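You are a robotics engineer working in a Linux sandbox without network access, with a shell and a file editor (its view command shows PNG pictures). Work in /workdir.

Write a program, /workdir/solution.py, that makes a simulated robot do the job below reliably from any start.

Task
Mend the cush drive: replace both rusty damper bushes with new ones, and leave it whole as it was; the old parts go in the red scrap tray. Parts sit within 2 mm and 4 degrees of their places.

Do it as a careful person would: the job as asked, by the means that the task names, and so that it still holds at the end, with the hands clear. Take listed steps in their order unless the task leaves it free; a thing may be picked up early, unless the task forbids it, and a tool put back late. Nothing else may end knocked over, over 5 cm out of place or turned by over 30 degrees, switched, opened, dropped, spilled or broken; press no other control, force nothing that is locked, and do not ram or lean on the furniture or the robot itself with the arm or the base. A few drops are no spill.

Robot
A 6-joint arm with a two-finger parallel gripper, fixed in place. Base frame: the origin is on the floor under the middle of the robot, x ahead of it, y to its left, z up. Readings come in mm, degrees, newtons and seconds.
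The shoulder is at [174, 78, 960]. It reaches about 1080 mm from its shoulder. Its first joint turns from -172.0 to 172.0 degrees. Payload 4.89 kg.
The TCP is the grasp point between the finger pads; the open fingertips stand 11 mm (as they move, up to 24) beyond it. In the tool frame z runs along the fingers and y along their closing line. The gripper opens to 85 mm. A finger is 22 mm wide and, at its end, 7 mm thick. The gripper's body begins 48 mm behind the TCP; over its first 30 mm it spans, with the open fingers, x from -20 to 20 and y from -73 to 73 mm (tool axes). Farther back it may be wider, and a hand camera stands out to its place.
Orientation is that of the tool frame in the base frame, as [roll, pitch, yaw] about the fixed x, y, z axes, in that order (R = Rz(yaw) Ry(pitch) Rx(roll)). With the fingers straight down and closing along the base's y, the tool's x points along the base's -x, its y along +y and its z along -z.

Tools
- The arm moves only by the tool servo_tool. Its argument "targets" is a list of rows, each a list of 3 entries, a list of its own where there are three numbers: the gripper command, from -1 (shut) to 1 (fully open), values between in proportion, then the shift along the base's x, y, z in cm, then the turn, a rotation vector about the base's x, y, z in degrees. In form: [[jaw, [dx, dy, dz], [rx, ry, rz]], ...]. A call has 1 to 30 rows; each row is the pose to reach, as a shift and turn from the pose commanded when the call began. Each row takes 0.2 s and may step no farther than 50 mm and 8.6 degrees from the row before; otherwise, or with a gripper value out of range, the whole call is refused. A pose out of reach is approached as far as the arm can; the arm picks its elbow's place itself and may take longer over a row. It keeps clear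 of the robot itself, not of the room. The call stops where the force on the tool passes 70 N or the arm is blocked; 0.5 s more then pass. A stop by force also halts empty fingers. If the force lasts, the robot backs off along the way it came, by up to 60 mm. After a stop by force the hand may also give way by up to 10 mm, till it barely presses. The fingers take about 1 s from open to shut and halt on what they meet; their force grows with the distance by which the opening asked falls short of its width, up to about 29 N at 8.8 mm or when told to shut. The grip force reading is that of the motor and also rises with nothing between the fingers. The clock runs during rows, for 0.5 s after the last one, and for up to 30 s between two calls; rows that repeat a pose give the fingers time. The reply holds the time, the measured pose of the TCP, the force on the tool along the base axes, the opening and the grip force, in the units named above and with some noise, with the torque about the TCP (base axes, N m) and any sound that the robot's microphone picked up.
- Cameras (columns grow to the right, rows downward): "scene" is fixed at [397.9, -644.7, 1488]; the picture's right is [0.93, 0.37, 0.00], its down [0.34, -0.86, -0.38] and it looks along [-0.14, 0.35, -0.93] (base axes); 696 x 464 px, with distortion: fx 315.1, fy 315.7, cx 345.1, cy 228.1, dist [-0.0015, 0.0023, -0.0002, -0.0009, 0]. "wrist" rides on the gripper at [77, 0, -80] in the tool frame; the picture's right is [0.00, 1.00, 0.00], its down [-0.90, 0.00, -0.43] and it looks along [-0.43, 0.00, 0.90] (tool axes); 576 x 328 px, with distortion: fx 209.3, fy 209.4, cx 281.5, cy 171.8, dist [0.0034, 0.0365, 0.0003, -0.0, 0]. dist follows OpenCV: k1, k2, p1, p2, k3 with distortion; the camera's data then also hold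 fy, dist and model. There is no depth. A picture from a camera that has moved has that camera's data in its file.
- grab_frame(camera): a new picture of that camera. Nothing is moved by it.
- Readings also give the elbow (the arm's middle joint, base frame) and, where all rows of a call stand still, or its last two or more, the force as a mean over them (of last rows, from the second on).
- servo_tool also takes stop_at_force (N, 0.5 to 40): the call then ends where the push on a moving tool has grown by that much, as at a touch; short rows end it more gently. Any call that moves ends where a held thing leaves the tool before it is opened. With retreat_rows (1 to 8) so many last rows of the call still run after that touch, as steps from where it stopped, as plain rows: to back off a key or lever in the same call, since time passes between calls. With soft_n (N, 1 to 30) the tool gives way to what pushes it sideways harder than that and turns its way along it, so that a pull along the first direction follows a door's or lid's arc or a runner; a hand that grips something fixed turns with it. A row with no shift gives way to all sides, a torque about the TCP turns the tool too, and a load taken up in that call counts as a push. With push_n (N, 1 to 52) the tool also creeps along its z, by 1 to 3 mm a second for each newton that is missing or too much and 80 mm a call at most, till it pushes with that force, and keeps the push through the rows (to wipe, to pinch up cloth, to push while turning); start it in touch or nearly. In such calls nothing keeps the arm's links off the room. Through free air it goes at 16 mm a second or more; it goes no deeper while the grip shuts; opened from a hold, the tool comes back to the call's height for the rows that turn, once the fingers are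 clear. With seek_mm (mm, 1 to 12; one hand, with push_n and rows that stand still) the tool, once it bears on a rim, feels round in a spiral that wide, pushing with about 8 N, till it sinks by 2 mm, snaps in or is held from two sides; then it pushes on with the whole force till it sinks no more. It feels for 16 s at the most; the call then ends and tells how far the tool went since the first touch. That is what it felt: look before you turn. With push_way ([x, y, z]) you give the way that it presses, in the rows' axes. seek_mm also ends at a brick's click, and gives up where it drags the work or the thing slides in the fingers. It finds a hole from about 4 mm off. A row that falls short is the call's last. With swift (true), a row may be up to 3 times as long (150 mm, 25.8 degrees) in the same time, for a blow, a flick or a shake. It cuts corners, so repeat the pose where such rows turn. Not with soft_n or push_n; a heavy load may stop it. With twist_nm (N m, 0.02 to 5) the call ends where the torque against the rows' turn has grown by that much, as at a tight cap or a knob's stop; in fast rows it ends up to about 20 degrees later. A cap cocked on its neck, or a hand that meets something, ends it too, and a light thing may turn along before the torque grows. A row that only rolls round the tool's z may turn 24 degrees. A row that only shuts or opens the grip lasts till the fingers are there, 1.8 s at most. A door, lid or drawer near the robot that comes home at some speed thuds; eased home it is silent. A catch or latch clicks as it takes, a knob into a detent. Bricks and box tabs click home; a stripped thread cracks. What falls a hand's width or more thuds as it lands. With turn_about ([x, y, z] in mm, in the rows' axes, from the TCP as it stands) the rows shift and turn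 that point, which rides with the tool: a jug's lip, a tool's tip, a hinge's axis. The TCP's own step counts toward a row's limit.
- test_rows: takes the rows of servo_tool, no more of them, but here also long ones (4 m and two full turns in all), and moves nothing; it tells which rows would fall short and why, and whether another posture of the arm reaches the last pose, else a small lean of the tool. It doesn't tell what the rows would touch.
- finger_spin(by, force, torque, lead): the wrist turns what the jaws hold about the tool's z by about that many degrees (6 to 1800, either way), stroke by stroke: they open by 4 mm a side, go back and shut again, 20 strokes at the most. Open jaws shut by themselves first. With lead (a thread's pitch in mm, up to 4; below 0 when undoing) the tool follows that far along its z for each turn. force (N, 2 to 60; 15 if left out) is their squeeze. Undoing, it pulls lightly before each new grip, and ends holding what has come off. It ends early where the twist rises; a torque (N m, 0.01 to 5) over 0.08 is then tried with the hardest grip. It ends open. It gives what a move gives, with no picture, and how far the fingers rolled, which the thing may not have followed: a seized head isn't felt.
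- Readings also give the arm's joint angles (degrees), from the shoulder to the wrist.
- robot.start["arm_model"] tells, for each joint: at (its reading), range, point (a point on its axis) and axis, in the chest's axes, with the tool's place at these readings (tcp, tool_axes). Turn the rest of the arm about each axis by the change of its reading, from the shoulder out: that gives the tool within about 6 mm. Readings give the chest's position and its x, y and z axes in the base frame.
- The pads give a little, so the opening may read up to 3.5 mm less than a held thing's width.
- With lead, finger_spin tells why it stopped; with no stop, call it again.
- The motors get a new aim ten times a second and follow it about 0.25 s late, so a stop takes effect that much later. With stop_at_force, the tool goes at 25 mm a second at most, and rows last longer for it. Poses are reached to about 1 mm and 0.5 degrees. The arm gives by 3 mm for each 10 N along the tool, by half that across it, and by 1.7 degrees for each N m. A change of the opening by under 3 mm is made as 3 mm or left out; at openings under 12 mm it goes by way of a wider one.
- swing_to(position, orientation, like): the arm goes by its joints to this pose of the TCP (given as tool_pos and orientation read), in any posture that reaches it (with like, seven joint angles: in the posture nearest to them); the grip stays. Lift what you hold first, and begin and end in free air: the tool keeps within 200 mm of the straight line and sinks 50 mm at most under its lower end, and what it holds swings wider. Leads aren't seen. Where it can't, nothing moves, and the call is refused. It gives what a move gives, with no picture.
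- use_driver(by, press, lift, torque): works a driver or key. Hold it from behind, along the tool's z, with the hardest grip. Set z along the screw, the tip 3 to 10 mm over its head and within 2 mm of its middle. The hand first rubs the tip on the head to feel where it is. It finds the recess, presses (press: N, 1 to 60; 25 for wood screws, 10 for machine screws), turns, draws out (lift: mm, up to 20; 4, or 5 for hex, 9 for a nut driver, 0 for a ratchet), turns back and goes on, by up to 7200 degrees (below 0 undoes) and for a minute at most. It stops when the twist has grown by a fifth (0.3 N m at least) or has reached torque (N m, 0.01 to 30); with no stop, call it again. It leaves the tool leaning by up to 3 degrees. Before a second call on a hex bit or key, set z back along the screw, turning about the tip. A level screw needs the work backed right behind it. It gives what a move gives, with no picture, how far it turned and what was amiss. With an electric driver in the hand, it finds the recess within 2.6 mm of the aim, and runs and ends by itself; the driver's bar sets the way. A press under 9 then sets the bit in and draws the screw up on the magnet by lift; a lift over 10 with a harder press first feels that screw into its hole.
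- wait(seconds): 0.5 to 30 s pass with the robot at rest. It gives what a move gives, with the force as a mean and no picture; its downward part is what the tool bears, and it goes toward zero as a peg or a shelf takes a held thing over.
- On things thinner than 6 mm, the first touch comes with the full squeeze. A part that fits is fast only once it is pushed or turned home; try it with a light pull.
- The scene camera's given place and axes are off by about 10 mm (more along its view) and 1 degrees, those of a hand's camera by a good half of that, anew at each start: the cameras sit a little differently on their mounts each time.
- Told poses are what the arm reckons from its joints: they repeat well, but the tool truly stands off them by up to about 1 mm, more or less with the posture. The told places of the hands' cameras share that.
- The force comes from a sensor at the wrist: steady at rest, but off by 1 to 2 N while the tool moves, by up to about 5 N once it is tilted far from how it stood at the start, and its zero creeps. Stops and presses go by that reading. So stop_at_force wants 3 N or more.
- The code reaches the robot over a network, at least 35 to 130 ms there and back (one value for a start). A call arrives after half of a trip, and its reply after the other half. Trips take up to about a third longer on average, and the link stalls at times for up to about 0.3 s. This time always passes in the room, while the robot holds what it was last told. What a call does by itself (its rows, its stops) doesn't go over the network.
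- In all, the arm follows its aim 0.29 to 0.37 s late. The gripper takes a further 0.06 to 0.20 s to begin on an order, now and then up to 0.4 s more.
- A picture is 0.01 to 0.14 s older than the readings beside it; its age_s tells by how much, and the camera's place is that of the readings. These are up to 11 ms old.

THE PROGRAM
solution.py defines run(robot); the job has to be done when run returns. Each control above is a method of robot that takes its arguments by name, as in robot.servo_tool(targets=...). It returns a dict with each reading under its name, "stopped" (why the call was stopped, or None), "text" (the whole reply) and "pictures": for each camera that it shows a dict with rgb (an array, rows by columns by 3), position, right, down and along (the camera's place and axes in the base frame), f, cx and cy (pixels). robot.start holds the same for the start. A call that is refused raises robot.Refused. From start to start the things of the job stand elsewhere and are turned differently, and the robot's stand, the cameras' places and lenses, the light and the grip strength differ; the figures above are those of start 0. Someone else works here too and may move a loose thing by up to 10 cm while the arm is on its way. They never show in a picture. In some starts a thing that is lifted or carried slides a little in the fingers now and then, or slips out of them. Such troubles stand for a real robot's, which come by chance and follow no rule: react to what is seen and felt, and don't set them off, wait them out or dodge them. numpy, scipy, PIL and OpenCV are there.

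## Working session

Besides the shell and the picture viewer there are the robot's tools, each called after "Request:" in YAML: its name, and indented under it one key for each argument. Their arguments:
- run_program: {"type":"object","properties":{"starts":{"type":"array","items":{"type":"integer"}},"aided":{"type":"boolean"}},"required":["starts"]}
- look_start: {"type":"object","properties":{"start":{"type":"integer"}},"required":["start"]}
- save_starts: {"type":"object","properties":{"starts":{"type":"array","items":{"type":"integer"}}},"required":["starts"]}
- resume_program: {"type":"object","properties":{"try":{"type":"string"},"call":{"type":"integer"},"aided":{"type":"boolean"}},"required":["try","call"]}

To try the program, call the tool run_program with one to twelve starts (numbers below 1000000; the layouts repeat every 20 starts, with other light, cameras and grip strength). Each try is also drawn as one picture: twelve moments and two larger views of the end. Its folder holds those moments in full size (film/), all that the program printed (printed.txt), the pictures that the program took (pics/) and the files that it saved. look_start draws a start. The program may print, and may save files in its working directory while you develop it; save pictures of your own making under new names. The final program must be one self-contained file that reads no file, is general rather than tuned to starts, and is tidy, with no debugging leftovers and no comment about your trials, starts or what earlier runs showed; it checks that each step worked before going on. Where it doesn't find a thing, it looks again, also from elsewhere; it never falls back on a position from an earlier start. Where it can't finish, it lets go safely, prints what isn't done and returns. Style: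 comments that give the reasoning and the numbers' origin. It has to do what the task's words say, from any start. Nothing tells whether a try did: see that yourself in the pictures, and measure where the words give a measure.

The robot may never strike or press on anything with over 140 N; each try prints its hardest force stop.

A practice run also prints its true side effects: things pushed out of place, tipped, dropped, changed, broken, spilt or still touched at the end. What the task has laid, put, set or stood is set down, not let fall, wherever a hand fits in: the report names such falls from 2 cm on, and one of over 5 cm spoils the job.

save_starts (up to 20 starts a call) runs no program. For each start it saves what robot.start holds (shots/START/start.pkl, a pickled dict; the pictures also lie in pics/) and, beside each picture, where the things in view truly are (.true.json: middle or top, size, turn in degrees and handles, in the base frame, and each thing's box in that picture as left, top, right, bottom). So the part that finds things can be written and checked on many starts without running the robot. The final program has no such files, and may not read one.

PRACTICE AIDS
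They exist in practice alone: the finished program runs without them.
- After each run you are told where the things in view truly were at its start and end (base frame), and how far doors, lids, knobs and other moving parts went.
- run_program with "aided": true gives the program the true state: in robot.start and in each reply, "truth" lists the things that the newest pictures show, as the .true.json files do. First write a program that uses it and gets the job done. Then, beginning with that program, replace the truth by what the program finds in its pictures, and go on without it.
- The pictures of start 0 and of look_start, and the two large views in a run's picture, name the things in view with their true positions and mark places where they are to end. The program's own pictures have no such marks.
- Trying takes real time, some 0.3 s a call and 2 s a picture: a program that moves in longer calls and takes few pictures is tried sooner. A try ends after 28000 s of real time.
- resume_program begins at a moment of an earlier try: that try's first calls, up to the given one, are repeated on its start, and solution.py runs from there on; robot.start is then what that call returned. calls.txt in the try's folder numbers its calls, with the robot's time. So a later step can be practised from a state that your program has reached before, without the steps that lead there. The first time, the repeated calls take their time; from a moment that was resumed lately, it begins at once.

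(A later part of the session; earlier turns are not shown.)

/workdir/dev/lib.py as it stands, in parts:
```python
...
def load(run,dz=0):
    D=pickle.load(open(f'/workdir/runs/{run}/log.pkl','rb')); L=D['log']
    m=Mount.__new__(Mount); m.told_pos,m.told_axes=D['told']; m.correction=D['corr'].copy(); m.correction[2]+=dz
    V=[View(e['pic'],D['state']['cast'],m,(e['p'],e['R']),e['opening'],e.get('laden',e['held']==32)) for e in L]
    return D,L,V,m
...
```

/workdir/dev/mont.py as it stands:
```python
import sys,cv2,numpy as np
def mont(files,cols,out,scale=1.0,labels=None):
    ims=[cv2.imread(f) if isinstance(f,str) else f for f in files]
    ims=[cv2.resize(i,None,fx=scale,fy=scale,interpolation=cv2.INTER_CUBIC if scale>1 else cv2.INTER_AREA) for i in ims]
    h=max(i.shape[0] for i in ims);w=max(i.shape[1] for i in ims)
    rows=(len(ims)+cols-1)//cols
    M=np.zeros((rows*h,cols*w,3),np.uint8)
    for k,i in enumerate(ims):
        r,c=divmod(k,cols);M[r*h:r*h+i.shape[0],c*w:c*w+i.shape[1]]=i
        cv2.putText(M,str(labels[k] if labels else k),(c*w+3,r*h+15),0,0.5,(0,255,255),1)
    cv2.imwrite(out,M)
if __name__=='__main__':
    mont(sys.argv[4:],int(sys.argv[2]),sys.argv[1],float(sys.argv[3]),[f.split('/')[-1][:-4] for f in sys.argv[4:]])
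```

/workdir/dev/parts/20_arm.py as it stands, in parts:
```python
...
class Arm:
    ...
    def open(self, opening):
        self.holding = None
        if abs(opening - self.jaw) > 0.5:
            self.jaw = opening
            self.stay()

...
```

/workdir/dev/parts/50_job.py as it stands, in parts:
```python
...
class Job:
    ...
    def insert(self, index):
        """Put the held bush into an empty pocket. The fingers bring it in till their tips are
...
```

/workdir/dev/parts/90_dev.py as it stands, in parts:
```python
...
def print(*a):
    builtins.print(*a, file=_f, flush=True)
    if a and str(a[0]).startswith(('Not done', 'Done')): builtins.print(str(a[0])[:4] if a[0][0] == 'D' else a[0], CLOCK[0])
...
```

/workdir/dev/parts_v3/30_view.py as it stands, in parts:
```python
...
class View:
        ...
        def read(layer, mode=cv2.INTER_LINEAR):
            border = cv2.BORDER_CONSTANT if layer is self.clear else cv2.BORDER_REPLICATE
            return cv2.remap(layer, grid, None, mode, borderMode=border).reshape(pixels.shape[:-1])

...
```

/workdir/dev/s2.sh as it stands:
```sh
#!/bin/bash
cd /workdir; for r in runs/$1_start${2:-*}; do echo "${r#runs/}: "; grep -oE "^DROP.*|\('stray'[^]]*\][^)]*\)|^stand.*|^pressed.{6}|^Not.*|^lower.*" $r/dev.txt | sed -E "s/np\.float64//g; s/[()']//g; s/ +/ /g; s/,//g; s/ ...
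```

```bash
cd /workdir; dev/s2.sh 037
```

```text
037_start22: 
lower [ 0.5 0.1 -0.2];lower [0.9 0.7 0. ];
  DROP 32.0 [-42. -0. 165.] [scrap_bush];stray 0.36 0.68 [258.6 524.1 831.4] 37 151;
  DROP 32.0 [-42. -0. 126.] [scrap_bush];stray 0.3 0.0 [291.8 489.0 834.0] 28 132;
  DROP 32.0 [-27. -13. 181.] [scrap_bush];lower [0.3 0.3 0.8];stray 0.55 0.85 [269.5 558.1 818.8] 43 -47;pressed -3.85;stray 0.32 0.9 [307.6 483.8 836.9] 22 -9;stand [361. 350. 771.] 1.0756335695651607 135.0;lower [-0.3 0.1 -7.6];stray 0.59 0.78 [406.5 556.1 753.3] 1 -136;
  DROP 32.0 [ 46. -39. 133.] [renew_bush];pressed -4.05;stray 0.31 1.0 [292.7 488.3 832.8] 30 135;stray 0.62 0.79 [383.5 430.4 754.1] 1 -106;pressed -4.15;stray 0.32 0.89 [308.9 482.9 836.9] 23 5;stand [352. 344. 771.] 1.1593134862296408 135.0;lower [ 0.1 -0.2 -6.7];stray 0.62 0.77 [352.6 344.5 754.3] 1 -135;pressed 0.249;pressed -4.45;stray 0.34 0.9 [308.5 482.6 835.0] 23 -6;stray 0.19 0.03 [497.9 660.5 755.0] 74 42;stray 0.27 0.36 [136.5 779.2 754.7] 91 53;stray 0.27 0.98 [452.4 765.4 754.8] 92 49;stray 0.29 0.17 [55.2 683.5 765.1] 73 51;stray 0.31 0.0 [97.9 631.0 768.2] 73 142;stray 0.27 0.86 [201.3 342.1 757.1] 74 43;stray 0.24 0.08 [75.0 722.0 765.7] 93 -40;stray 0.23 0.52 [133.4 650.1 756.1] 37 -43;stray 0.22 0.54 [74.1 600.1 755.0] 50 -65;stray 0.3 0.01 [113.3 610.9 756.5] 69 40;stray 0.19 0.44 [132.6 603.4 754.7] 98 -36;stray 0.26 0.03 [106.5 754.5 764.7] 94 -49;stand [613. 320. 771.] 0.8570351539713338 135.0;lower [ 0.3 -0.2 -6.9];stray 0.6 0.79 [663.9 404.8 753.8] 1 -143;pressed 0.249;lower [ 0.3 -0.1 12.1];
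037_start30: 
lower [-0.1 0.4 0. ];
  DROP 32.0 [ 42. 0. 142.] [scrap_bush];stray 0.31 0.0 [269.6 807.8 830.3] 57 156;
  DROP 32.0 [ 42. 0. 135.] [scrap_bush];stray 0.32 0.54 [228.4 770.3 832.5] 27 -17;
  DROP 32.0 [ 42. 0. 142.] [scrap_bush];stray 0.32 0.0 [258.2 735.0 832.5] 18 161;
  DROP 32.0 [ 68. -30. 142.] [scrap_bush];stray 0.33 0.0 [258.7 735.2 832.0] 18 161;lower [-0.1 0.2 -5.1];stray 0.54 0.87 [378.4 747.5 756.6] 90 10;lower [ 0.4 0.7 -0.2];pressed 0.226;pressed 0.026;
037_start40: 
lower [-0.1 -0.3 0.2];
  DROP 32.0 [ 30. 30. 157.] [scrap_bush];stray 0.33 0.0 [273.9 -658.7 834.8] 22 -140;
  DROP 32.0 [ 30. 30. 158.] [scrap_bush];stray 0.35 0.52 [345.1 -666.8 827.5] 51 123;
  DROP 32.0 [ 30. 30. 158.] [scrap_bush];lower [-0.2 -0.4 9.7];stray 0.38 0.77 [335.2 -657.4 830.7] 34 -148;
  DROP 32.0 [-30. -30. 135.] [scrap_bush];stray 0.34 0.0 [274.2 -658.0 835.4] 22 -140;lower [ 0. -0.1 -0.1];pressed -0.15;pressed 0.046;
037_start44: 
lower [ 0.1 -0.1 -0. ];lower [ 0.5 0.1 -0.4];lower [ 0.3 0.6 -0.1];
  DROP 32.0 [-30. 30. 134.] [renew_bush];pressed 0.148;stray 0.32 0.96 [715.0 227.6 828.5] 59 119;
  DROP 32.0 [ 44. -41. 133.] [renew_bush];pressed -4.05;stray 0.33 0.89 [657.9 174.5 834.4] 13 -43;stand [766. 48. 771.] 0.9477843143503932 135.0;lower [ 0.9 0.1 -7.3];stray 0.63 0.78 [791.5 64.0 753.5] 2 139;
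  DROP 32.0 [ 36. -46. 134.] [renew_bush];pressed -3.95;stray 0.33 0.96 [714.5 228.8 828.8] 58 121;stand [763. 54. 771.] 60.0 -135.0;lower [ 0.1 -0. -4.4];stray 0.54 0.86 [771.1 55.5 756.3] 86 -63;pressed 0.248;
037_start46: 
lower [-0.3 0.2 10.5];
  DROP 32.0 [ 71. -23. 143.] [scrap_bush];stray 0.32 0.0 [199.5 665.7 830.0] 60 153;lower [ 0.1 0.2 -5. ];stray 0.67 0.87 [318.2 524.4 755.8] 91 6;
  DROP 32.0 [-42. 0. 173.] [scrap_bush];stray 0.32 0.55 [160.4 629.6 832.4] 26 -17;lower [-0.1 0.4 -0.1];
  DROP 32.0 [ 54. -35. 133.] [renew_bush];pressed -4.24;stray 0.32 0.97 [200.7 666.0 829.1] 59 157;stand [321. 435. 771.] 60.0 135.0;lower [ 0.5 -0.1 50.1];stray 0.57 0.74 [400.3 459.3 756.2] 85 42;pressed -4.14;stray 0.3 1.0 [187.3 594.8 831.9] 28 160;stray 0.65 0.75 [316.1 424.1 754.7] 2 -87;pressed -4.24;stray 0.34 1.0 [187.4 594.7 832.3] 28 160;stray 0.64 0.74 [316.1 423.7 754.8] 1 -124;pressed -4.34;stray 0.33 0.96 [199.8 665.9 829.9] 59 152;stray 0.66 0.75 [316.3 423.9 754.4] 4 -128;pressed -3.74;stray 0.33 1.0 [187.8 594.2 831.6] 27 158;stray 0.67 0.75 [316.3 423.6 754.1] 1 -107;pressed -4.14;stray 0.34 1.0 [189.9 592.7 833.0] 16 159;stray 0.67 0.76 [316.2 423.6 754.9] 2 -105;pressed -3.84;stray 0.31 1.0 [189.9 593.0 833.2] 16 160;stray 0.66 0.77 [316.7 423.6 754.5] 3 -134;pressed -3.94;stray 0.32 1.0 [187.6 594.6 831.9] 27 155;Not done: changing the bushes putting the carrier back on; a new bush wouldnt go home.;stray 0.66 0.75 [316.7 423.5 754.5] 3 -103;
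037_start47: 
lower [ 0.1 0.4 -0.1];lower [-0. -0.1 0.1];lower [ 0.9 0.1 -0.2];pressed 0.319;pressed 0.319;
037_start48: 
lower [ 0.2 0.1 -0.2];lower [-0.2 -0.5 3.3];
  DROP 32.0 [-30. -30. 135.] [scrap_bush];stray 0.32 0.0 [486.3 -553.0 833.9] 17 32;lower [-0. -0.1 -0.2];
  DROP 32.0 [-59. 4. 171.] [renew_bush];pressed -3.82;stray 0.31 1.0 [487.6 -553.1 832.9] 26 13;stand [ 366. -672. 771.] 60.0 -135.0;lower [-0.2 0.4 -4.5];stray 0.55 0.81 [340.2 -610.6 756.2] 92 17;
  DROP 32.0 [-18. -1. 171.] [renew_bush];pressed -4.32;stray 0.32 1.0 [488.3 -553.3 832.9] 24 8;stray 0.26 0.87 [467.3 -384.7 755.5] 75 -89;stray 0.13 0.95 [574.5 -783.3 794.2] 71 40;stray 0.27 0.42 [327.8 -793.7 759.9] 83 -77;stray 0.18 0.02 [257.0 -751.4 767.5] 74 -85;stray 0.28 0.01 [729.3 -513.9 767.9] 18 128;stray 0.28 0.97 [572.2 -760.1 756.3] 83 -78;stray 0.32 0.92 [418.5 -775.7 755.9] 72 -23;stray 0.3 0.64 [568.6 -534.6 768.2] 72 -1;stray 0.25 0.48 [718.6 -552.2 755.6] 74 -12;stray 0.24 0.39 [685.8 -517.5 759.1] 100 4;stray 0.26 0.85 [302.3 -384.9 756.4] 75 -87;stray 0.36 0.98 [183.5 -795.1 755.3] 86 -87;stray 0.24 0.85 [282.6 -385.8 755.4] 75 -89;stray 0.26 0.84 [251.6 -385.4 755.9] 75 -94;stray 0.27 1.0 [563.0 -761.7 758.4] 87 -84;stray 0.17 0.66 [614.5 -852.2 757.1] 55 -84;stray 0.15 0.35 [151.1 -925.4 756.3] 73 15;stray 0.17 0.68 [614.5 -902.2 756.9] 89 9;stray 0.22 0.03 [241.2 -774.2 757.9] 71 -80;stray 0.21 0.04 [198.6 -781.1 757.1] 72 -79;stray 0.36 0.98 [172.1 -819.9 755.6] 87 -85;stray 0.29 0.17 [843.0 -633.4 790.7] 45 43;stray 0.29 0.12 [801.5 -608.8 767.3] 65 -8;stray 0.29 0.01 [849.6 -503.2 778.0] 58 13;stray 0.29 0.07 [866.2 -646.2 759.1] 70 -83;stray 0.39 0.05 [839.1 -658.3 755.9] 57 -90;stray 0.25 0.54 [847.4 -691.4 756.5] 73 170;stray 0.28 0.07 [855.7 -499.5 780.3] 48 20;stray 0.21 0.54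 [855.4 -617.0 756.5] 61 157;stray 0.34 0.2 [794.8 -522.3 758.1] 67 -87;stray 0.36 0.35 [771.7 -502.9 755.9] 80 89;stray 0.17 0.59 [450.4 -636.2 777.8] 64 164;stray 0.23 0.55 [853.7 -476.5 753.8] 69 171;stray 0.38 0.22 [798.5 -502.7 756.3] 96 -86;stray 0.23 0.54 [720.4 -476.6 754.4] 54 165;stray 0.25 0.99 [195.7 -973.4 756.6] 57 -82;stray 0.29 1.0 [517.2 -635.1 792.8] 87 -35;stray 0.12 0.98 [564.1 -801.3 795.2] 72 32;stray 0.25 0.85 [572.0 -385.7 755.9] 74 -92;stray 0.21 0.85 [768.5 -386.7 754.9] 74 -90;stray 0.32 0.01 [726.9 -509.2 769.1] 76 1;stray 0.25 0.85 [536.5 -385.7 756.1] 75 -93;stray 0.33 0.8 [505.8 -770.6 794.7] 69 -24;stray 0.2 0.44 [682.4 -517.7 757.4] 80 4;stray 0.42 1.0 [538.0 -616.9 783.9] 1 108;pressed -4.02;stray 0.33 1.0 [485.9 -553.2 833.4] 15 22;stray 0.24 0.86 [471.7 -383.6 757.2] 73 -92;stray 0.29 0.97 [557.5 -763.9 756.7] 82 -74;stray 0.31 0.01 [727.0 -509.0 769.1] 75 2;stray 0.24 0.49 [719.9 -552.7 756.4] 73 -8;stray 0.28 0.65 [568.7 -535.2 767.4] 72 -2;stray 0.24 0.4 [686.0 -517.7 758.4] 101 8;stray 0.23 0.39 [686.8 -507.5 758.6] 94 -15;stray 0.23 0.55 [720.8 -476.6 754.3] 47 160;stray 0.22 0.78 [517.7 -775.0 758.6] 67 -21;stray 0.25 0.9 [359.9 -381.5 758.7] 70 -91;stray 0.25 0.86 [304.7 -385.4 755.0] 76 -90;stray 0.31 0.97 [172.2 -824.7 765.9] 94 -85;stray 0.36 0.98 [171.6 -823.2 755.6] 87 -85;stray 0.2 0.06 [280.3 -417.8 756.9] 69 -56;stray 0.26 0.85 [265.0 -386.0 754.8] 75 -88;stray 0.16 0.37 [152.4 -923.3 753.8] 73 12;stray 0.16 0.68 [613.3 -902.4 757.1] 89 9;stray 0.2 0.95 [180.1 -915.5 769.1] 88 -1;stray 0.34 0.0 [861.5 -655.9 753.7] 53 -91;stray 0.31 0.0 [858.4 -508.9 766.8] 38 145;stray 0.29 0.12 [802.0 -609.4 766.5] 65 -7;stray 0.36 0.24 [791.3 -644.8 764.9] 83 -87;stray 0.35 0.16 [793.7 -522.8 757.0] 67 -87;stray 0.21 0.53 [852.4 -619.0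 753.8] 112 -10;stray 0.18 0.1 [479.8 -669.1 780.4] 95 67;stray 0.3 0.02 [725.6 -506.0 778.7] 76 6;stray 0.3 0.05 [862.7 -503.4 769.0] 52 17;stray 0.38 0.23 [798.4 -502.8 757.0] 95 -86;stray 0.23 0.55 [853.3 -476.8 753.5] 65 170;stray 0.24 0.97 [192.6 -974.3 757.1] 95 7;stray 0.19 0.92 [176.1 -911.6 780.5] 93 0;stray 0.28 1.0 [518.5 -634.5 792.2] 86 -37;stray 0.15 0.29 [598.9 -807.1 782.1] 95 9;stray 0.25 0.86 [571.4 -385.5 755.9] 75 -91;stray 0.2 0.08 [769.2 -417.3 757.6] 80 -89;stray 0.33 0.01 [727.7 -508.9 768.8] 77 3;stray 0.25 0.86 [524.0 -386.2 753.7] 75 -89;stray 0.24 0.4 [686.0 -519.7 758.2] 100 8;stray 0.27 0.77 [509.8 -769.2 782.4] 69 -27;stray 0.45 1.0 [538.8 -620.1 784.3] 8 73;pressed -4.12;stray 0.34 1.0 [486.4 -552.9 833.3] 16 21;stray 0.25 0.88 [457.8 -383.5 757.4] 73 -87;stray 0.32 0.01 [726.9 -509.0 769.7] 76 2;stray 0.27 0.96 [557.8 -764.1 756.5] 83 -75;stray 0.23 0.39 [685.8 -517.6 758.0] 100 7;stray 0.3 0.65 [568.9 -534.4 768.0] 72 -1;stray 0.23 0.51 [726.5 -552.8 757.2] 45 -9;stray 0.23 0.55 [722.4 -476.9 754.3] 51 161;stray 0.23 0.79 [517.2 -774.5 759.3] 67 -25;stray 0.25 0.85 [363.6 -384.9 757.0] 75 -88;stray 0.25 0.87 [358.6 -384.2 755.4] 74 -91;stray 0.34 0.98 [171.2 -825.5 756.2] 87 95;stray 0.36 0.98 [171.3 -823.9 756.4] 86 -85;stray 0.26 0.85 [292.6 -385.8 754.6] 76 -92;stray 0.27 0.85 [278.6 -385.7 755.9] 75 -90;stray 0.15 0.35 [151.9 -930.2 754.6] 72 12;stray 0.16 0.68 [612.8 -905.2 756.1] 89 8;stray 0.19 0.96 [180.6 -913.7 769.7] 90 2;stray 0.3 0.05 [846.2 -639.3 780.3] 54 20;stray 0.29 0.08 [856.2 -502.0 780.2] 55 14;stray 0.37 0.24 [790.5 -644.9 766.0] 84 -88;stray 0.29 0.53 [838.0 -687.4 755.8] 61 -10;stray 0.39 0.26 [796.3 -645.8 758.2] 80 -89;stray 0.21 0.54 [852.1 -619.2 754.0] 113 -13;stray 0.36 0.11 [792.8 -524.8 752.7] 68 -90;stray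 0.29 0.08 [858.4 -499.5 781.0] 58 17;stray 0.35 0.23 [797.9 -502.2 760.1] 93 -83;stray 0.18 0.6 [450.9 -636.1 776.9] 62 162;stray 0.24 0.99 [193.2 -972.7 756.5] 92 5;stray 0.2 0.92 [175.3 -912.3 781.2] 93 0;stray 0.29 1.0 [517.2 -634.4 793.0] 90 -34;stray 0.11 0.99 [563.6 -800.9 794.3] 72 32;stray 0.25 0.86 [572.0 -385.5 755.4] 74 -93;stray 0.18 0.11 [733.1 -415.9 767.2] 80 -87;stray 0.23 0.39 [686.0 -519.4 757.6] 100 9;stray 0.32 0.01 [727.2 -509.0 769.7] 75 2;stray 0.26 0.84 [539.3 -386.5 754.0] 75 -92;stray 0.31 0.81 [504.7 -769.7 797.5] 68 -23;stray 0.42 1.0 [541.1 -616.8 783.8] 8 -146;pressed -4.22;stray 0.31 1.0 [488.5 -552.9 834.4] 27 17;stray 0.26 0.87 [469.9 -384.2 756.0] 74 -91;stray 0.27 0.98 [556.3 -764.5 756.7] 84 -75;stray 0.31 0.01 [726.9 -508.5 769.3] 77 1;stray 0.22 0.39 [685.9 -515.3 760.4] 79 -175;stray 0.26 0.48 [719.2 -552.3 754.7] 73 -10;stray 0.3 0.65 [568.8 -535.2 766.9] 72 0;stray 0.24 0.55 [720.0 -476.5 755.0] 51 164;stray 0.28 0.09 [762.8 -566.9 753.1] 68 -1;stray 0.24 0.86 [301.4 -385.5 754.8] 75 -91;stray 0.35 0.98 [170.9 -824.3 756.6] 86 -86;stray 0.34 0.98 [172.1 -825.5 755.4] 87 95;stray 0.26 0.85 [277.8 -386.0 755.2] 75 -91;stray 0.23 0.02 [242.2 -419.6 756.1] 89 -87;stray 0.16 0.37 [152.2 -925.3 752.7] 71 9;stray 0.16 0.68 [612.1 -902.3 756.4] 90 10;stray 0.19 0.96 [180.5 -913.3 768.7] 89 1;stray 0.28 0.16 [842.8 -633.9 790.5] 46 39;stray 0.32 0.41 [804.8 -645.5 756.4] 77 -84;stray 0.28 0.03 [864.9 -515.4 764.7] 63 -99;stray 0.33 0.05 [835.0 -652.4 764.8] 56 -85;stray 0.22 0.35 [834.6 -619.1 784.0] 38 -180;stray 0.29 0.09 [858.7 -499.7 780.3] 60 14;stray 0.33 0.25 [797.2 -523.7 755.8] 67 -95;stray 0.37 0.25 [799.1 -502.8 756.2] 95 -87;stray 0.17 0.7 [453.5 -632.0 792.0] 54 145;stray 0.23 0.55 [853.0 -476.6 754.1] 65 169;stray 0.24 0.98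 [193.0 -973.6 757.4] 92 5;stray 0.29 1.0 [517.7 -634.9 793.3] 87 -36;stray 0.13 0.32 [600.1 -812.3 783.5] 96 8;stray 0.24 0.87 [569.9 -385.1 756.2] 75 -89;stray 0.2 0.87 [750.2 -386.1 753.4] 75 -83;stray 0.29 0.0 [726.3 -513.5 766.8] 72 -100;stray 0.25 0.85 [537.8 -386.1 754.5] 75 -90;stray 0.22 0.4 [685.9 -519.4 758.7] 100 8;stray 0.27 0.77 [510.4 -769.6 781.1] 70 -28;stray 0.45 1.0 [540.1 -619.8 784.2] 7 111;pressed -4.12;stray 0.33 1.0 [486.1 -553.0 833.3] 17 31;stray 0.24 0.87 [470.2 -384.5 755.7] 74 -88;stray 0.29 0.97 [556.4 -764.1 755.9] 83 -75;stray 0.31 0.01 [727.0 -508.3 769.4] 76 1;stray 0.3 0.57 [571.4 -533.6 758.3] 71 -5;stray 0.23 0.47 [691.3 -540.3 753.2] 80 -32;stray 0.22 0.55 [719.5 -476.3 754.5] 46 162;stray 0.24 0.52 [712.3 -554.3 755.5] 49 -175;stray 0.25 0.88 [364.2 -382.7 757.0] 68 -89;stray 0.26 0.87 [334.1 -384.9 756.0] 75 -89;stray 0.36 0.98 [171.1 -824.3 755.6] 86 -86;stray 0.26 0.86 [292.8 -385.8 755.3] 76 -92;stray 0.35 0.99 [171.7 -825.5 755.4] 87 95;stray 0.28 0.85 [275.1 -386.2 755.7] 75 -93;stray 0.16 0.88 [167.9 -883.0 782.0] 74 11;stray 0.16 0.68 [612.7 -903.3 756.4] 90 10;stray 0.2 0.94 [180.9 -917.6 770.3] 90 2;stray 0.28 0.03 [844.9 -642.2 779.2] 52 -93;stray 0.25 0.02 [795.3 -581.0 793.0] 90 -1;stray 0.38 0.03 [840.1 -659.7 754.3] 58 -90;stray 0.3 0.0 [856.9 -508.4 768.1] 37 145;stray 0.34 0.25 [796.8 -523.1 757.7] 67 -95;stray 0.32 0.0 [857.8 -505.0 767.7] 60 14;stray 0.39 0.25 [795.4 -645.8 758.9] 81 -88;stray 0.18 0.62 [451.3 -635.6 778.4] 66 164;stray 0.37 0.23 [798.1 -502.8 758.1] 95 -86;stray 0.23 0.98 [192.5 -972.9 758.2] 93 5;stray 0.24 0.99 [192.0 -965.4 757.7] 90 2;stray 0.28 1.0 [517.8 -634.3 792.7] 87 -36;stray 0.12 0.34 [600.3 -815.4 784.7] 96 8;stray 0.25 0.85 [572.5 -385.8 755.4] 75 -91;stray 0.18 0.11 [753.8 -415.4 767.6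] 80 -88;stray 0.26 0.85 [523.7 -386.4 754.8] 75 -89;stray 0.23 0.39 [686.1 -519.8 759.1] 100 9;stray 0.31 0.01 [727.5 -508.0 768.7] 77 5;stray 0.35 0.8 [504.2 -771.7 794.3] 69 -22;stray 0.46 1.0 [539.0 -620.6 784.4] 10 79;pressed -4.12;stray 0.32 1.0 [488.2 -553.0 833.0] 25 13;stray 0.25 0.85 [470.2 -385.1 756.2] 74 -89;stray 0.27 0.97 [556.1 -763.7 756.6] 83 -76;stray 0.32 0.01 [727.0 -508.9 769.6] 74 2;stray 0.23 0.39 [686.0 -519.5 758.7] 100 7;stray 0.29 0.64 [568.7 -534.5 768.2] 72 -1;stray 0.25 0.48 [721.2 -552.2 754.1] 74 -7;stray 0.23 0.55 [719.3 -476.8 754.8] 47 164;stray 0.33 0.01 [727.9 -506.8 768.8] 77 4;stray 0.31 0.02 [700.2 -512.2 756.2] 69 -99;stray 0.26 0.97 [361.6 -379.0 758.0] 77 -90;stray 0.28 0.87 [342.8 -384.8 756.0] 75 -87;stray 0.35 0.98 [172.0 -823.8 756.6] 87 -85;stray 0.33 0.99 [171.7 -826.1 757.9] 87 95;stray 0.26 0.87 [310.8 -385.3 756.7] 75 -87;stray 0.19 0.02 [274.1 -419.6 756.2] 46 -179;stray 0.15 0.36 [151.7 -925.2 753.6] 72 11;stray 0.16 0.68 [612.7 -902.3 756.9] 90 9;stray 0.32 0.06 [845.9 -639.5 779.1] 49 28;stray 0.28 0.09 [854.4 -501.2 781.8] 51 19;stray 0.25 0.03 [795.5 -582.8 792.4] 88 1;stray 0.37 0.06 [836.7 -655.4 759.2] 57 -88;stray 0.35 0.18 [794.3 -523.1 756.4] 68 -87;stray 0.39 0.26 [795.1 -645.7 759.5] 81 -89;stray 0.28 0.16 [850.0 -490.8 794.0] 41 158;stray 0.18 0.63 [451.5 -635.6 778.3] 66 166;stray 0.22 0.53 [853.0 -619.2 753.9] 113 -15;stray 0.36 0.22 [798.2 -503.3 755.1] 94 -85;stray 0.23 0.97 [192.9 -974.0 757.1] 93 6;stray 0.2 0.91 [174.9 -912.9 782.3] 92 -2;stray 0.27 1.0 [517.5 -634.8 792.5] 86 -38;stray 0.11 0.98 [563.6 -800.7 795.1] 72 32;stray 0.22 0.85 [567.7 -385.5 756.9] 75 -89;stray 0.18 0.12 [759.0 -414.9 768.7] 80 -90;stray 0.3 0.0 [726.5 -513.8 766.9] 71 -99;stray 0.26 0.86 [526.9 -385.8 754.8] 76 -90;stray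 0.2 0.46 [691.4 -540.7 754.0] 81 -33;stray 0.27 0.77 [510.4 -770.1 781.4] 70 -28;stray 0.43 1.0 [540.5 -618.7 784.0] 7 136;pressed -3.92;stray 0.3 1.0 [471.8 -587.2 815.8] 62 -178;stray 0.26 0.88 [467.7 -383.2 757.2] 74 -90;stray 0.34 0.01 [727.7 -509.4 768.8] 76 3;stray 0.27 0.97 [556.6 -764.1 755.6] 82 -74;stray 0.29 0.54 [571.0 -531.8 757.9] 66 -8;stray 0.23 0.4 [686.9 -506.4 759.1] 93 -18;stray 0.23 0.52 [716.2 -554.2 756.1] 33 -176;stray 0.23 0.4 [685.9 -520.6 757.7] 100 11;stray 0.33 0.01 [727.9 -506.7 768.9] 77 4;stray 0.23 0.56 [720.7 -476.7 754.1] 51 164;stray 0.26 0.86 [353.4 -384.5 756.4] 73 -88;stray 0.26 0.86 [305.4 -385.4 756.8] 75 -95;stray 0.34 0.99 [171.6 -825.5 755.0] 87 95;stray 0.35 0.98 [171.6 -824.0 756.4] 86 -85;stray 0.26 0.86 [283.8 -385.5 756.7] 75 -93;stray 0.21 0.02 [241.9 -419.0 755.1] 89 -87;stray 0.16 0.36 [151.7 -925.5 753.5] 72 10;stray 0.16 0.67 [612.3 -902.8 757.3] 90 10;stray 0.2 0.96 [180.3 -914.9 768.4] 90 1;stray 0.27 0.16 [842.6 -634.3 790.4] 46 44;stray 0.25 0.02 [798.2 -580.6 792.7] 71 174;stray 0.29 0.08 [857.2 -501.6 779.9] 56 13;stray 0.38 0.04 [839.3 -657.6 756.0] 57 -90;stray 0.36 0.13 [793.6 -524.6 752.8] 68 -89;stray 0.38 0.25 [791.8 -644.1 766.3] 81 -89;stray 0.31 0.0 [859.7 -506.6 765.8] 60 17;stray 0.24 0.55 [853.2 -476.3 754.7] 116 -10;stray 0.18 0.61 [450.5 -634.9 777.6] 63 163;stray 0.21 0.4 [829.9 -610.5 794.9] 35 170;stray 0.24 0.98 [193.2 -974.0 756.6] 93 7;stray 0.19 0.91 [175.2 -912.6 781.0] 93 -1;stray 0.27 1.0 [517.0 -634.4 792.7] 91 -34;stray 0.13 0.31 [600.0 -812.4 784.3] 97 8;stray 0.26 0.85 [571.2 -385.8 754.9] 75 -90;stray 0.18 0.12 [733.2 -415.5 767.9] 80 -87;stray 0.33 0.01 [733.3 -519.5 756.9] 72 -103;stray 0.24 0.87 [527.9 -384.8 755.8] 74 -90;stray 0.21 0.4 [686.3 -510.0 757.9] 96 -5;stray 0.35 0.79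 [504.4 -772.9 793.0] 69 -20;Not done: changing the bushes putting the carrier back on; a new bush wouldnt go home.;stray 0.45 1.0 [539.4 -619.7 784.2] 8 81;
037_start49: 
lower [-0.3 -0. 0.1];
  DROP 32.0 [-30. 30. 158.] [scrap_bush];stray 0.35 0.0 [602.9 186.9 832.5] 19 117;lower [ 0.6 -0.4 0.2];
  DROP 32.0 [ 30. -30. 127.] [scrap_bush];stray 0.33 0.0 [602.5 187.1 833.5] 18 106;
  DROP 32.0 [ 30. -30. 134.] [scrap_bush];stray 0.33 0.0 [664.7 227.6 828.1] 59 125;lower [ 0.3 -0. -0. ];
  DROP 32.0 [ 6. -39. 171.] [renew_bush];pressed -4.15;stray 0.34 0.96 [664.4 228.4 828.6] 57 121;stray 0.19 0.02 [839.6 -17.3 767.0] 75 4;stray 0.22 0.03 [839.8 28.0 756.1] 74 4;stray 0.3 0.99 [869.5 125.8 756.8] 86 5;stray 0.26 0.82 [436.2 193.1 753.5] 75 0;stray 0.27 0.89 [870.7 151.0 756.3] 72 64;stray 0.27 0.98 [862.7 305.4 754.5] 89 8;stray 0.32 0.0 [564.8 427.4 768.3] 75 96;stray 0.24 0.49 [603.9 413.2 755.2] 74 -72;stray 0.24 0.37 [564.3 385.9 765.6] 78 -92;stray 0.24 0.54 [526.4 420.6 754.2] 46 -108;stray 0.23 0.48 [602.5 427.4 757.4] 51 82;stray 0.21 0.69 [682.2 269.8 764.7] 72 92;stray 0.22 0.03 [831.4 218.3 757.4] 74 2;stray 0.23 0.91 [868.4 151.1 757.5] 24 -87;stray 0.22 0.51 [871.5 50.3 767.8] 86 4;stray 0.31 0.97 [878.9 -84.6 755.0] 88 -2;stray 0.83 0.97 [720.3 -112.3 780.3] 11 141;pressed -3.65;stray 0.33 0.96 [664.4 228.5 828.6] 57 121;stray 0.19 0.64 [877.0 -38.1 758.7] 86 -1;stray 0.22 0.03 [839.9 24.3 756.7] 74 8;stray 0.32 0.99 [869.3 126.4 757.5] 85 5;stray 0.29 0.86 [866.4 151.9 757.1] 73 62;stray 0.28 0.97 [862.9 305.3 754.6] 88 10;stray 0.24 0.49 [602.6 413.3 755.6] 39 79;stray 0.22 0.02 [839.0 0.8 766.5] 74 5;stray 0.33 0.02 [558.7 425.1 778.1] 74 94;stray 0.2 0.42 [539.5 373.7 755.5] 75 -60;stray 0.24 0.54 [526.8 420.6 754.8] 45 -109;stray 0.19 0.46 [582.9 370.0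 753.3] 73 1;stray 0.21 0.04 [713.1 275.9 754.8] 91 10;stray 0.83 0.96 [720.1 -112.3 779.6] 8 153;pressed -3.85;stray 0.31 0.96 [664.3 228.4 828.6] 56 121;stray 0.19 0.66 [881.2 -43.4 758.7] 70 61;stray 0.22 0.03 [839.1 34.7 757.5] 73 2;stray 0.3 0.99 [869.4 128.1 757.6] 86 3;stray 0.28 0.84 [436.2 178.5 752.7] 75 -2;stray 0.29 0.86 [867.4 151.9 756.8] 73 61;stray 0.28 0.97 [862.8 305.8 754.9] 89 8;stray 0.32 0.02 [558.3 425.1 776.9] 73 94;stray 0.24 0.49 [603.4 414.9 756.9] 31 -89;stray 0.2 0.17 [569.2 392.4 753.4] 89 38;stray 0.22 0.56 [526.9 409.3 753.9] 28 128;stray 0.31 0.01 [559.8 429.0 767.8] 22 -151;stray 0.22 0.52 [691.0 268.9 753.7] 68 129;stray 0.22 0.03 [831.4 221.3 756.8] 75 3;stray 0.83 0.96 [719.9 -112.6 779.3] 7 148;pressed -4.25;stray 0.35 1.0 [602.3 187.3 832.5] 18 104;stray 0.2 0.63 [876.8 -38.0 756.8] 86 1;stray 0.22 0.02 [839.5 33.0 756.3] 74 4;stray 0.28 0.97 [863.5 305.3 754.9] 94 8;stray 0.3 0.98 [869.3 126.4 758.5] 86 5;stray 0.28 0.98 [862.8 305.3 754.6] 88 10;stray 0.34 0.02 [558.7 425.0 778.2] 73 95;stray 0.3 0.89 [870.7 149.8 758.0] 73 62;stray 0.24 0.5 [603.8 413.2 755.1] 49 -84;stray 0.21 0.44 [552.9 368.9 755.1] 78 179;stray 0.18 0.46 [582.3 370.3 754.4] 73 0;stray 0.25 0.54 [526.3 420.6 754.5] 45 -107;stray 0.2 0.05 [712.5 274.8 755.2] 92 10;stray 0.21 0.02 [833.2 193.0 755.7] 75 2;stray 0.23 0.14 [1021.7 -256.4 792.0] 84 -90;stray 0.22 0.49 [871.9 49.4 767.4] 86 5;stray 0.31 0.96 [878.7 -85.3 755.7] 88 -1;stray 0.31 1.0 [871.2 93.8 756.8] 87 4;stray 0.23 1.0 [771.6 750.4 768.7] 64 -29;stray 0.31 0.07 [700.8 567.9 779.8] 68 99;stray 0.27 0.02 [710.2 550.2 789.9] 75 2;stray 0.24 0.54 [526.3 554.3 755.0] 55 -104;stray 0.32 0.34 [696.3 504.0 755.3] 95 7;stray 0.35 0.2 [725.7 498.3 753.9] 73 -2;stray 0.32 0.02 [560.2 569.8 768.4] 76 89;stray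 0.33 0.02 [703.2 572.8 754.4] 79 -1;stray 0.35 0.23 [553.1 499.2 756.2] 98 4;stray 0.26 0.54 [670.0 555.1 755.1] 53 -105;stray 0.32 0.26 [573.6 498.3 759.5] 73 -3;stray 0.24 0.52 [604.0 560.4 755.9] 42 -82;stray 0.27 0.9 [893.4 563.6 756.6] 89 -5;stray 0.16 0.89 [1039.8 311.0 755.7] 99 84;stray 0.35 0.97 [1032.7 561.5 755.4] 41 -5;stray 0.22 0.93 [937.1 565.5 757.2] 71 122;stray 0.24 1.0 [883.9 -75.3 780.1] 98 1;stray 0.29 0.58 [587.1 272.6 754.2] 89 2;stray 0.28 0.97 [863.2 305.2 754.5] 93 8;stray 0.25 0.85 [435.4 417.3 755.1] 75 3;stray 0.26 0.85 [436.0 438.4 753.9] 75 2;stray 0.3 0.0 [467.9 10.5 768.1] 84 1;stray 0.23 0.07 [468.2 408.7 756.5] 79 0;stray 0.26 0.86 [433.7 271.8 757.4] 75 -3;stray 0.33 0.0 [568.2 429.3 765.3] 71 -4;stray 0.26 0.79 [871.3 259.9 759.8] 72 56;stray 0.28 0.98 [863.1 305.5 754.8] 90 8;stray 0.19 0.45 [573.6 384.1 754.3] 86 25;stray 0.28 0.0 [553.2 410.3 779.4] 72 -92;stray 0.22 0.53 [684.1 277.3 751.3] 11 137;Not done: changing the bushes putting the carrier back on; the arm was stopped on its way: stopped in row 4: the force on the tool passed its limit at 70 N the readings are from after the stop; the commanded pose is now the measured one.;stray 0.4 1.0 [606.9 240.8 783.1] 24 -149;
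```

```bash
cd /workdir
grep -n "DROP" runs/037_start46/dev.txt | tail -1; awk '/DROP.*renew/{f=1} f' runs/037_start46/dev.txt | grep -E "^ [0-9]+ (grip_bush|shut_on|carry|stand_up|lower|open)|^stand" | head -24 | cut -c1-190; echo; tail -12 runs/037_start49/dev.txt | cut -c1-200; cat dev/lib.py
```

```text
194:DROP 32.0 [ 54. -35. 133.] ['renew_bush']
 166 carry n=3  p=[249.3, 598.2, 872.9] o=[-179.9, 0.1, 179.8] F=[0.4, -0.4, -0.1] w=40.8 g=0.1 the held thing left the tool; the commanded pose is now the  
 167 open n=1  p=[249.3, 598.2, 872.9] o=[-179.9, 0.1, 179.8] F=[0.0, -0.4, -0.3] w=54.7 g=0.2  
 170 open n=1  p=[194.7, 632.6, 934.6] o=[-179.9, -0.1, -172.2] F=[0.2, -0.7, -0.3] w=85.2 g=0.0  
 176 open n=1  p=[194.8, 632.6, 934.6] o=[179.9, -0.1, -32.0] F=[0.4, -0.7, 0.1] w=19.9 g=0.1  
 180 open n=1  p=[236.7, 632.9, 1040.0] o=[179.9, -0.3, -180.0] F=[0.3, -0.1, -0.7] w=84.7 g=0.0  
 191 open n=1  p=[400.0, 459.9, 934.7] o=[-180.0, -0.1, -137.8] F=[0.0, -0.2, -0.4] w=48.0 g=0.1  
 192 grip_bush n=5  p=[400.5, 459.3, 808.0] o=[-180.0, -0.1, -137.8] F=[0.0, 0.0, 0.2] w=48.0 g=0.1  
 193 grip_bush n=14 {'stop_at_force': 5.0} p=[400.6, 459.0, 772.9] o=[-180.0, -0.1, -137.8] F=[0.3, -0.1, 0.4] w=48.0 g=0.1  
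 194 shut_on n=1  p=[400.6, 459.0, 773.0] o=[-179.9, -0.1, -137.8] F=[-0.1, 0.2, -0.1] w=34.3 g=32.9  
 195 carry n=7  p=[399.9, 459.1, 823.8] o=[179.5, -0.3, -137.8] F=[0.7, -0.6, -4.0] w=34.8 g=32.3  
 196 carry n=22  p=[321.2, 435.0, 824.1] o=[179.8, -0.2, 14.0] F=[0.8, 0.0, -4.1] w=34.8 g=33.0  
stand [321. 435. 771.] 60.0 135.0
 197 stand_up n=9  p=[320.4, 434.7, 826.5] o=[-179.1, -59.7, 13.5] F=[4.5, 0.9, 5.5] w=34.3 g=32.6  
 198 carry n=1  p=[316.2, 432.9, 826.2] o=[-178.9, -60.1, 13.1] F=[8.5, 1.2, 8.6] w=34.3 g=32.5  
 199 lower n=1  p=[315.9, 433.0, 826.3] o=[-179.3, -60.2, 13.2] F=[6.9, -0.4, 7.6] w=34.3 g=33.3  
 200 lower n=27 {'stop_at_force': 5.0} p=[315.6, 433.6, 824.3] o=[179.9, -60.2, 14.1] F=[5.2, 0.4, -0.2] w=34.3 g=32.8 stopped in row 3: the force on the tool changed by as much a 
 201 open n=1  p=[315.1, 433.9, 825.8] o=[179.8, -60.2, 14.2] F=[4.9, -0.3, 2.5] w=48.5 g=0.1  
 204 open n=1  p=[320.7, 435.1, 935.5] o=[-179.9, 0.1, -120.7] F=[0.4, 0.2, -0.2] w=85.2 g=0.1  
 209 open n=1  p=[314.6, 426.8, 831.2] o=[-179.9, 0.1, -120.7] F=[0.0, -0.5, 0.4] w=48.5 g=0.1  
 210 grip_bush n=1  p=[314.4, 426.3, 807.3] o=[-179.9, 0.0, -120.8] F=[0.4, -0.1, 0.4] w=48.5 g=0.0  
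 211 grip_bush n=14 {'stop_at_force': 5.0} p=[315.8, 426.5, 792.3] o=[-180.0, 0.1, -120.7] F=[0.1, -0.7, 3.1] w=48.5 g=0.1 stopped in row 9: the force on the tool changed by as much a 
 214 open n=1  p=[315.4, 426.8, 934.5] o=[-179.9, 0.1, -120.7] F=[0.5, 0.1, -0.3] w=85.2 g=0.2  
 219 open n=1  p=[315.4, 426.3, 830.5] o=[-179.9, 0.1, -120.8] F=[0.7, -0.2, 0.3] w=48.5 g=0.0  
 220 grip_bush n=1  p=[315.0, 425.5, 806.7] o=[-179.9, 0.0, -120.7] F=[0.4, -0.2, 0.8] w=48.5 g=0.0  

 864 cross_to n=10  p=[587.7, 281.8, 934.5] o=[179.9, 0.1, -151.8] F=[0.8, 0.4, 0.0] w=85.1 g=0.0  
[view 348 look_round call 865]
 866 cross_to n=10  p=[587.9, 281.9, 934.7] o=[-180.0, 0.0, -81.9] F=[1.0, 0.7, 0.5] w=85.1 g=0.1  
[view 349 look_round call 867]
 868 cross_to n=10  p=[606.9, 240.4, 934.9] o=[180.0, 0.1, -149.3] F=[-0.2, 0.8, 0.4] w=84.8 g=0.0  
 869 open n=1  p=[606.9, 240.4, 935.0] o=[180.0, 0.1, -149.3] F=[0.2, 0.5, 0.2] w=48.0 g=0.0  
 870 grip_bush n=4  p=[604.7, 241.1, 848.0] o=[-177.8, 0.6, -149.7] F=[-2.7, 5.6, -0.3] w=48.3 g=0.0 stopped in row 4: the force on the tool passed its limit at  
Not done: changing the bushes, putting the carrier back on; the arm was stopped on its way: stopped in row 4: the force on the tool passed its limit at 70 N (the readings are from after the stop); the
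 871 open n=1  p=[599.8, 245.4, 845.9] o=[-178.0, 0.5, -149.7] F=[-11.9, 11.0, -0.9] w=60.5 g=0.0  
 872 let_go n=9  p=[606.3, 239.1, 936.8] o=[-178.3, 0.4, -149.7] F=[1.1, 0.6, 0.5] w=62.1 g=0.1  
 873 let_go n=1  p=[606.0, 240.1, 936.3] o=[-178.3, 0.4, -149.6] F=[1.0, -0.1, 0.4] w=62.1 g=0.0  
   q [('stray', np.float64(0.4), np.float64(1.0), [606.9, 240.8, 783.1], 24, -149)]
import pickle,json,time,sys,glob,os
QUALITY=[]
for f in sorted(glob.glob('/workdir/dev/parts/[1-7]*.py')): exec(compile(open(f).read(),f,'exec'))
from mont import mont
def load(run,dz=0):
    D=pickle.load(open(f'/workdir/runs/{run}/log.pkl','rb')); L=D['log']
    m=Mount.__new__(Mount); m.told_pos,m.told_axes=D['told']; m.correction=D['corr'].copy(); m.correction[2]+=dz
    V=[View(e['pic'],D['state']['cast'],m,(e['p'],e['R']),e['opening'],e.get('laden',e['held']==32)) for e in L]
    return D,L,V,m
def bgr(v): return v.picture['rgb'][:,:,::-1].copy()
def ortho(v,c,half,cell,axes=np.eye(3)):
    read,seen=v.lookup(level_grid(np.asarray(c,float),half,cell,axes))
    return np.dstack([read(np.ascontiguousarray(v.picture['rgb'][:,:,k]),cv2.INTER_CUBIC) for k in (2,1,0)])
```

```bash
cd /workdir; python3 - <<'EOF'
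import pickle,re,sys,cv2,numpy as np
sys.path.insert(0,'dev')
from mont import mont
ims=[];lab=[]
for run,pat in (('037_start48',2),('037_start46',1)):
    txt=open(f'runs/{run}/dev.txt').read()
    idx=[m.start() for m in re.finditer(r'DROP.*renew',txt)][pat-1]
    vs=[int(m.group(1)) for m in re.finditer(r'\[view (\d+) look_round',txt[idx:])]
    L=pickle.load(open(f'runs/{run}/log.pkl','rb'))['log']
    vs=vs[:3] if '48' in run else vs[3:6]
    print(run,vs,[(t['name'],t['centre'],t['tilt']) for t in L[vs[0]]['truth'] if t['name']=='damper bush'])
    for v in vs: ims.append(cv2.cvtColor(L[v]['pic']['rgb'][20:240,150:410],cv2.COLOR_RGB2BGR)); lab.append(f'{run} {v}')
mont(ims,3,'dev/m.png',1.8,lab)
EOF
```

```text
037_start48 [45, 46, 47] [('damper bush', [486.0, -615.0, 821.0], 129), ('damper bush', [540.0, -614.0, 807.0], 0), ('damper bush', [238.0, -565.0, 755.0], 0), ('damper bush', [481.0, -555.0, 807.0], 0)]
037_start46 [47, 48, 49] [('damper bush', [398.0, 460.0, 756.0], 90), ('damper bush', [639.0, 526.0, 755.0], 0)]
```

View /workdir/dev/m.png

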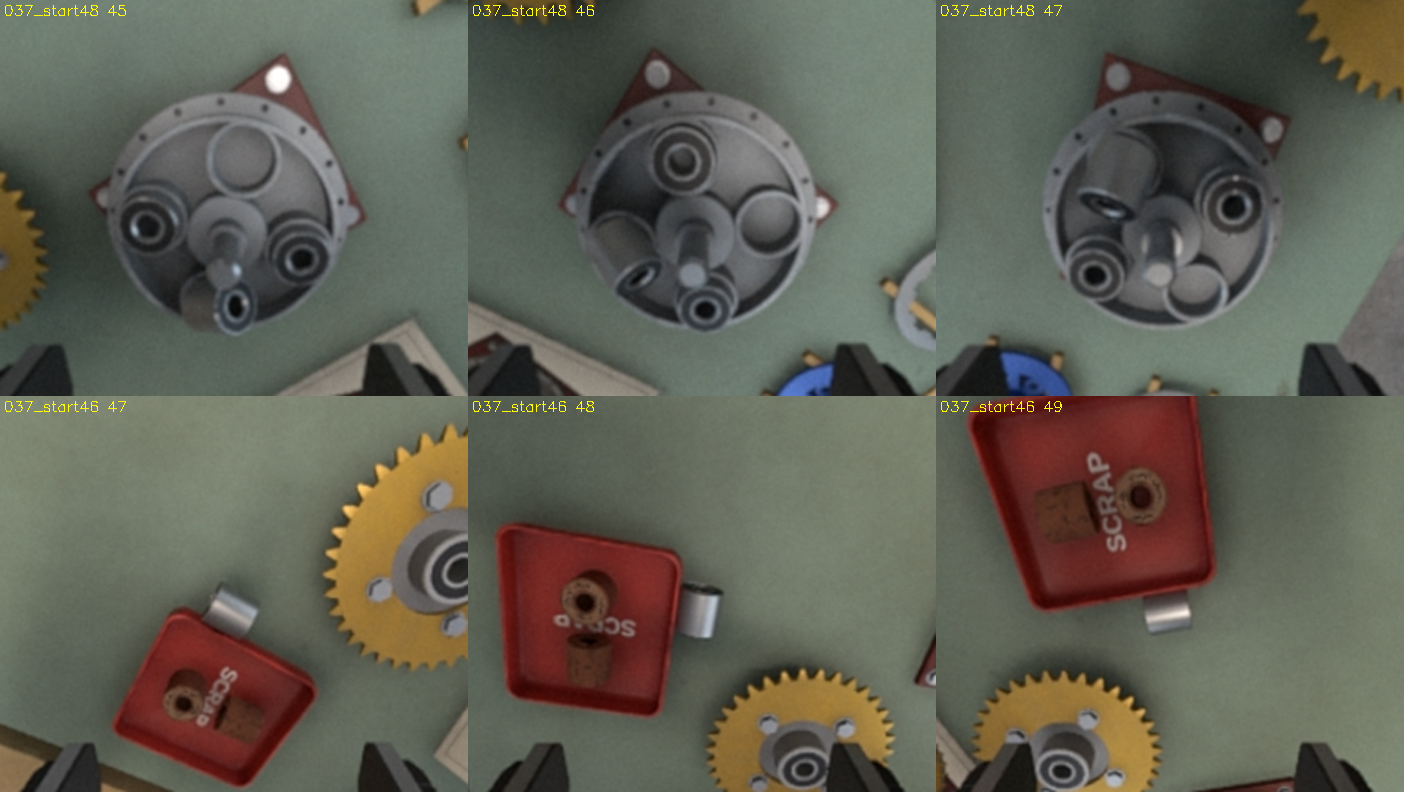

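```bash
cd /workdir; grep -h " shut_on " runs/0{22,24,25,26,27,28,29,30,36,37}_*/dev.txt 2>/dev/null | grep -oE " w=[0-9.]+" | sort | uniq -c | sort -k2 -t= -n | awk '{printf "%s×%s ", $2, $1}'; echo; grep -n "def crowding" -A22 dev/parts/50_job.py | head -30
```

```text
w=0.0×1 w=31.5×18 w=31.6×29 w=31.7×24 w=31.8×5 w=31.9×37 w=32.0×103 w=32.1×19 w=34.3×1 w=41.6×3 w=41.9×24 w=42.0×51 w=42.1×14 w=42.2×5 
207:    def crowding(self, tcp, axes):
208-        """Summed squares of how much nearer than 15 the hand would come to each known thing."""
209-        points, total = tcp + HAND @ axes.T, 0.0
210-        for place, radius, height in self.posts():
211-            gaps = np.maximum(np.linalg.norm((points - place)[:, :2], axis=1) - radius,
212-                              points[:, 2] - self.drive[2] - height)
213-            total += max(15.0 - gaps.min(), 0.0) ** 2
214-        return total
215-
216-    def roomiest_axes(self, tcp, yaws=None):
217-        """Of these yaws, or of any, the one with the most room for the hand, else the easiest."""
218-        easy = self.arm.easy_yaw(tcp)
219-        spins = np.arange(-120, 121, 15) if yaws is None else wrap(np.array(yaws) - easy)
220-        return pointing_down(easy + min(spins, key=lambda spin: abs(spin) / 4
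221-                                        + self.crowding(tcp, pointing_down(easy + spin))))
222-
223-    def parking_place(self, avoid):
224-        """The nearest roomy spot for the carrier. Its pins need bench under them; its sprocket
225-        may hang over the bench's edge, but must leave the fingers room round the new bushes."""
226-        bench, arm = self.map, self.arm
227-        taken = bench.top & ~bench.free
228-        taken |= square_reach(self.tray, bench.grid) < TRAY_SIDE / 2 + 6
229-        taken |= square_reach((self.drive, self.pins + 45), bench.grid) < HUB_R + 4
```

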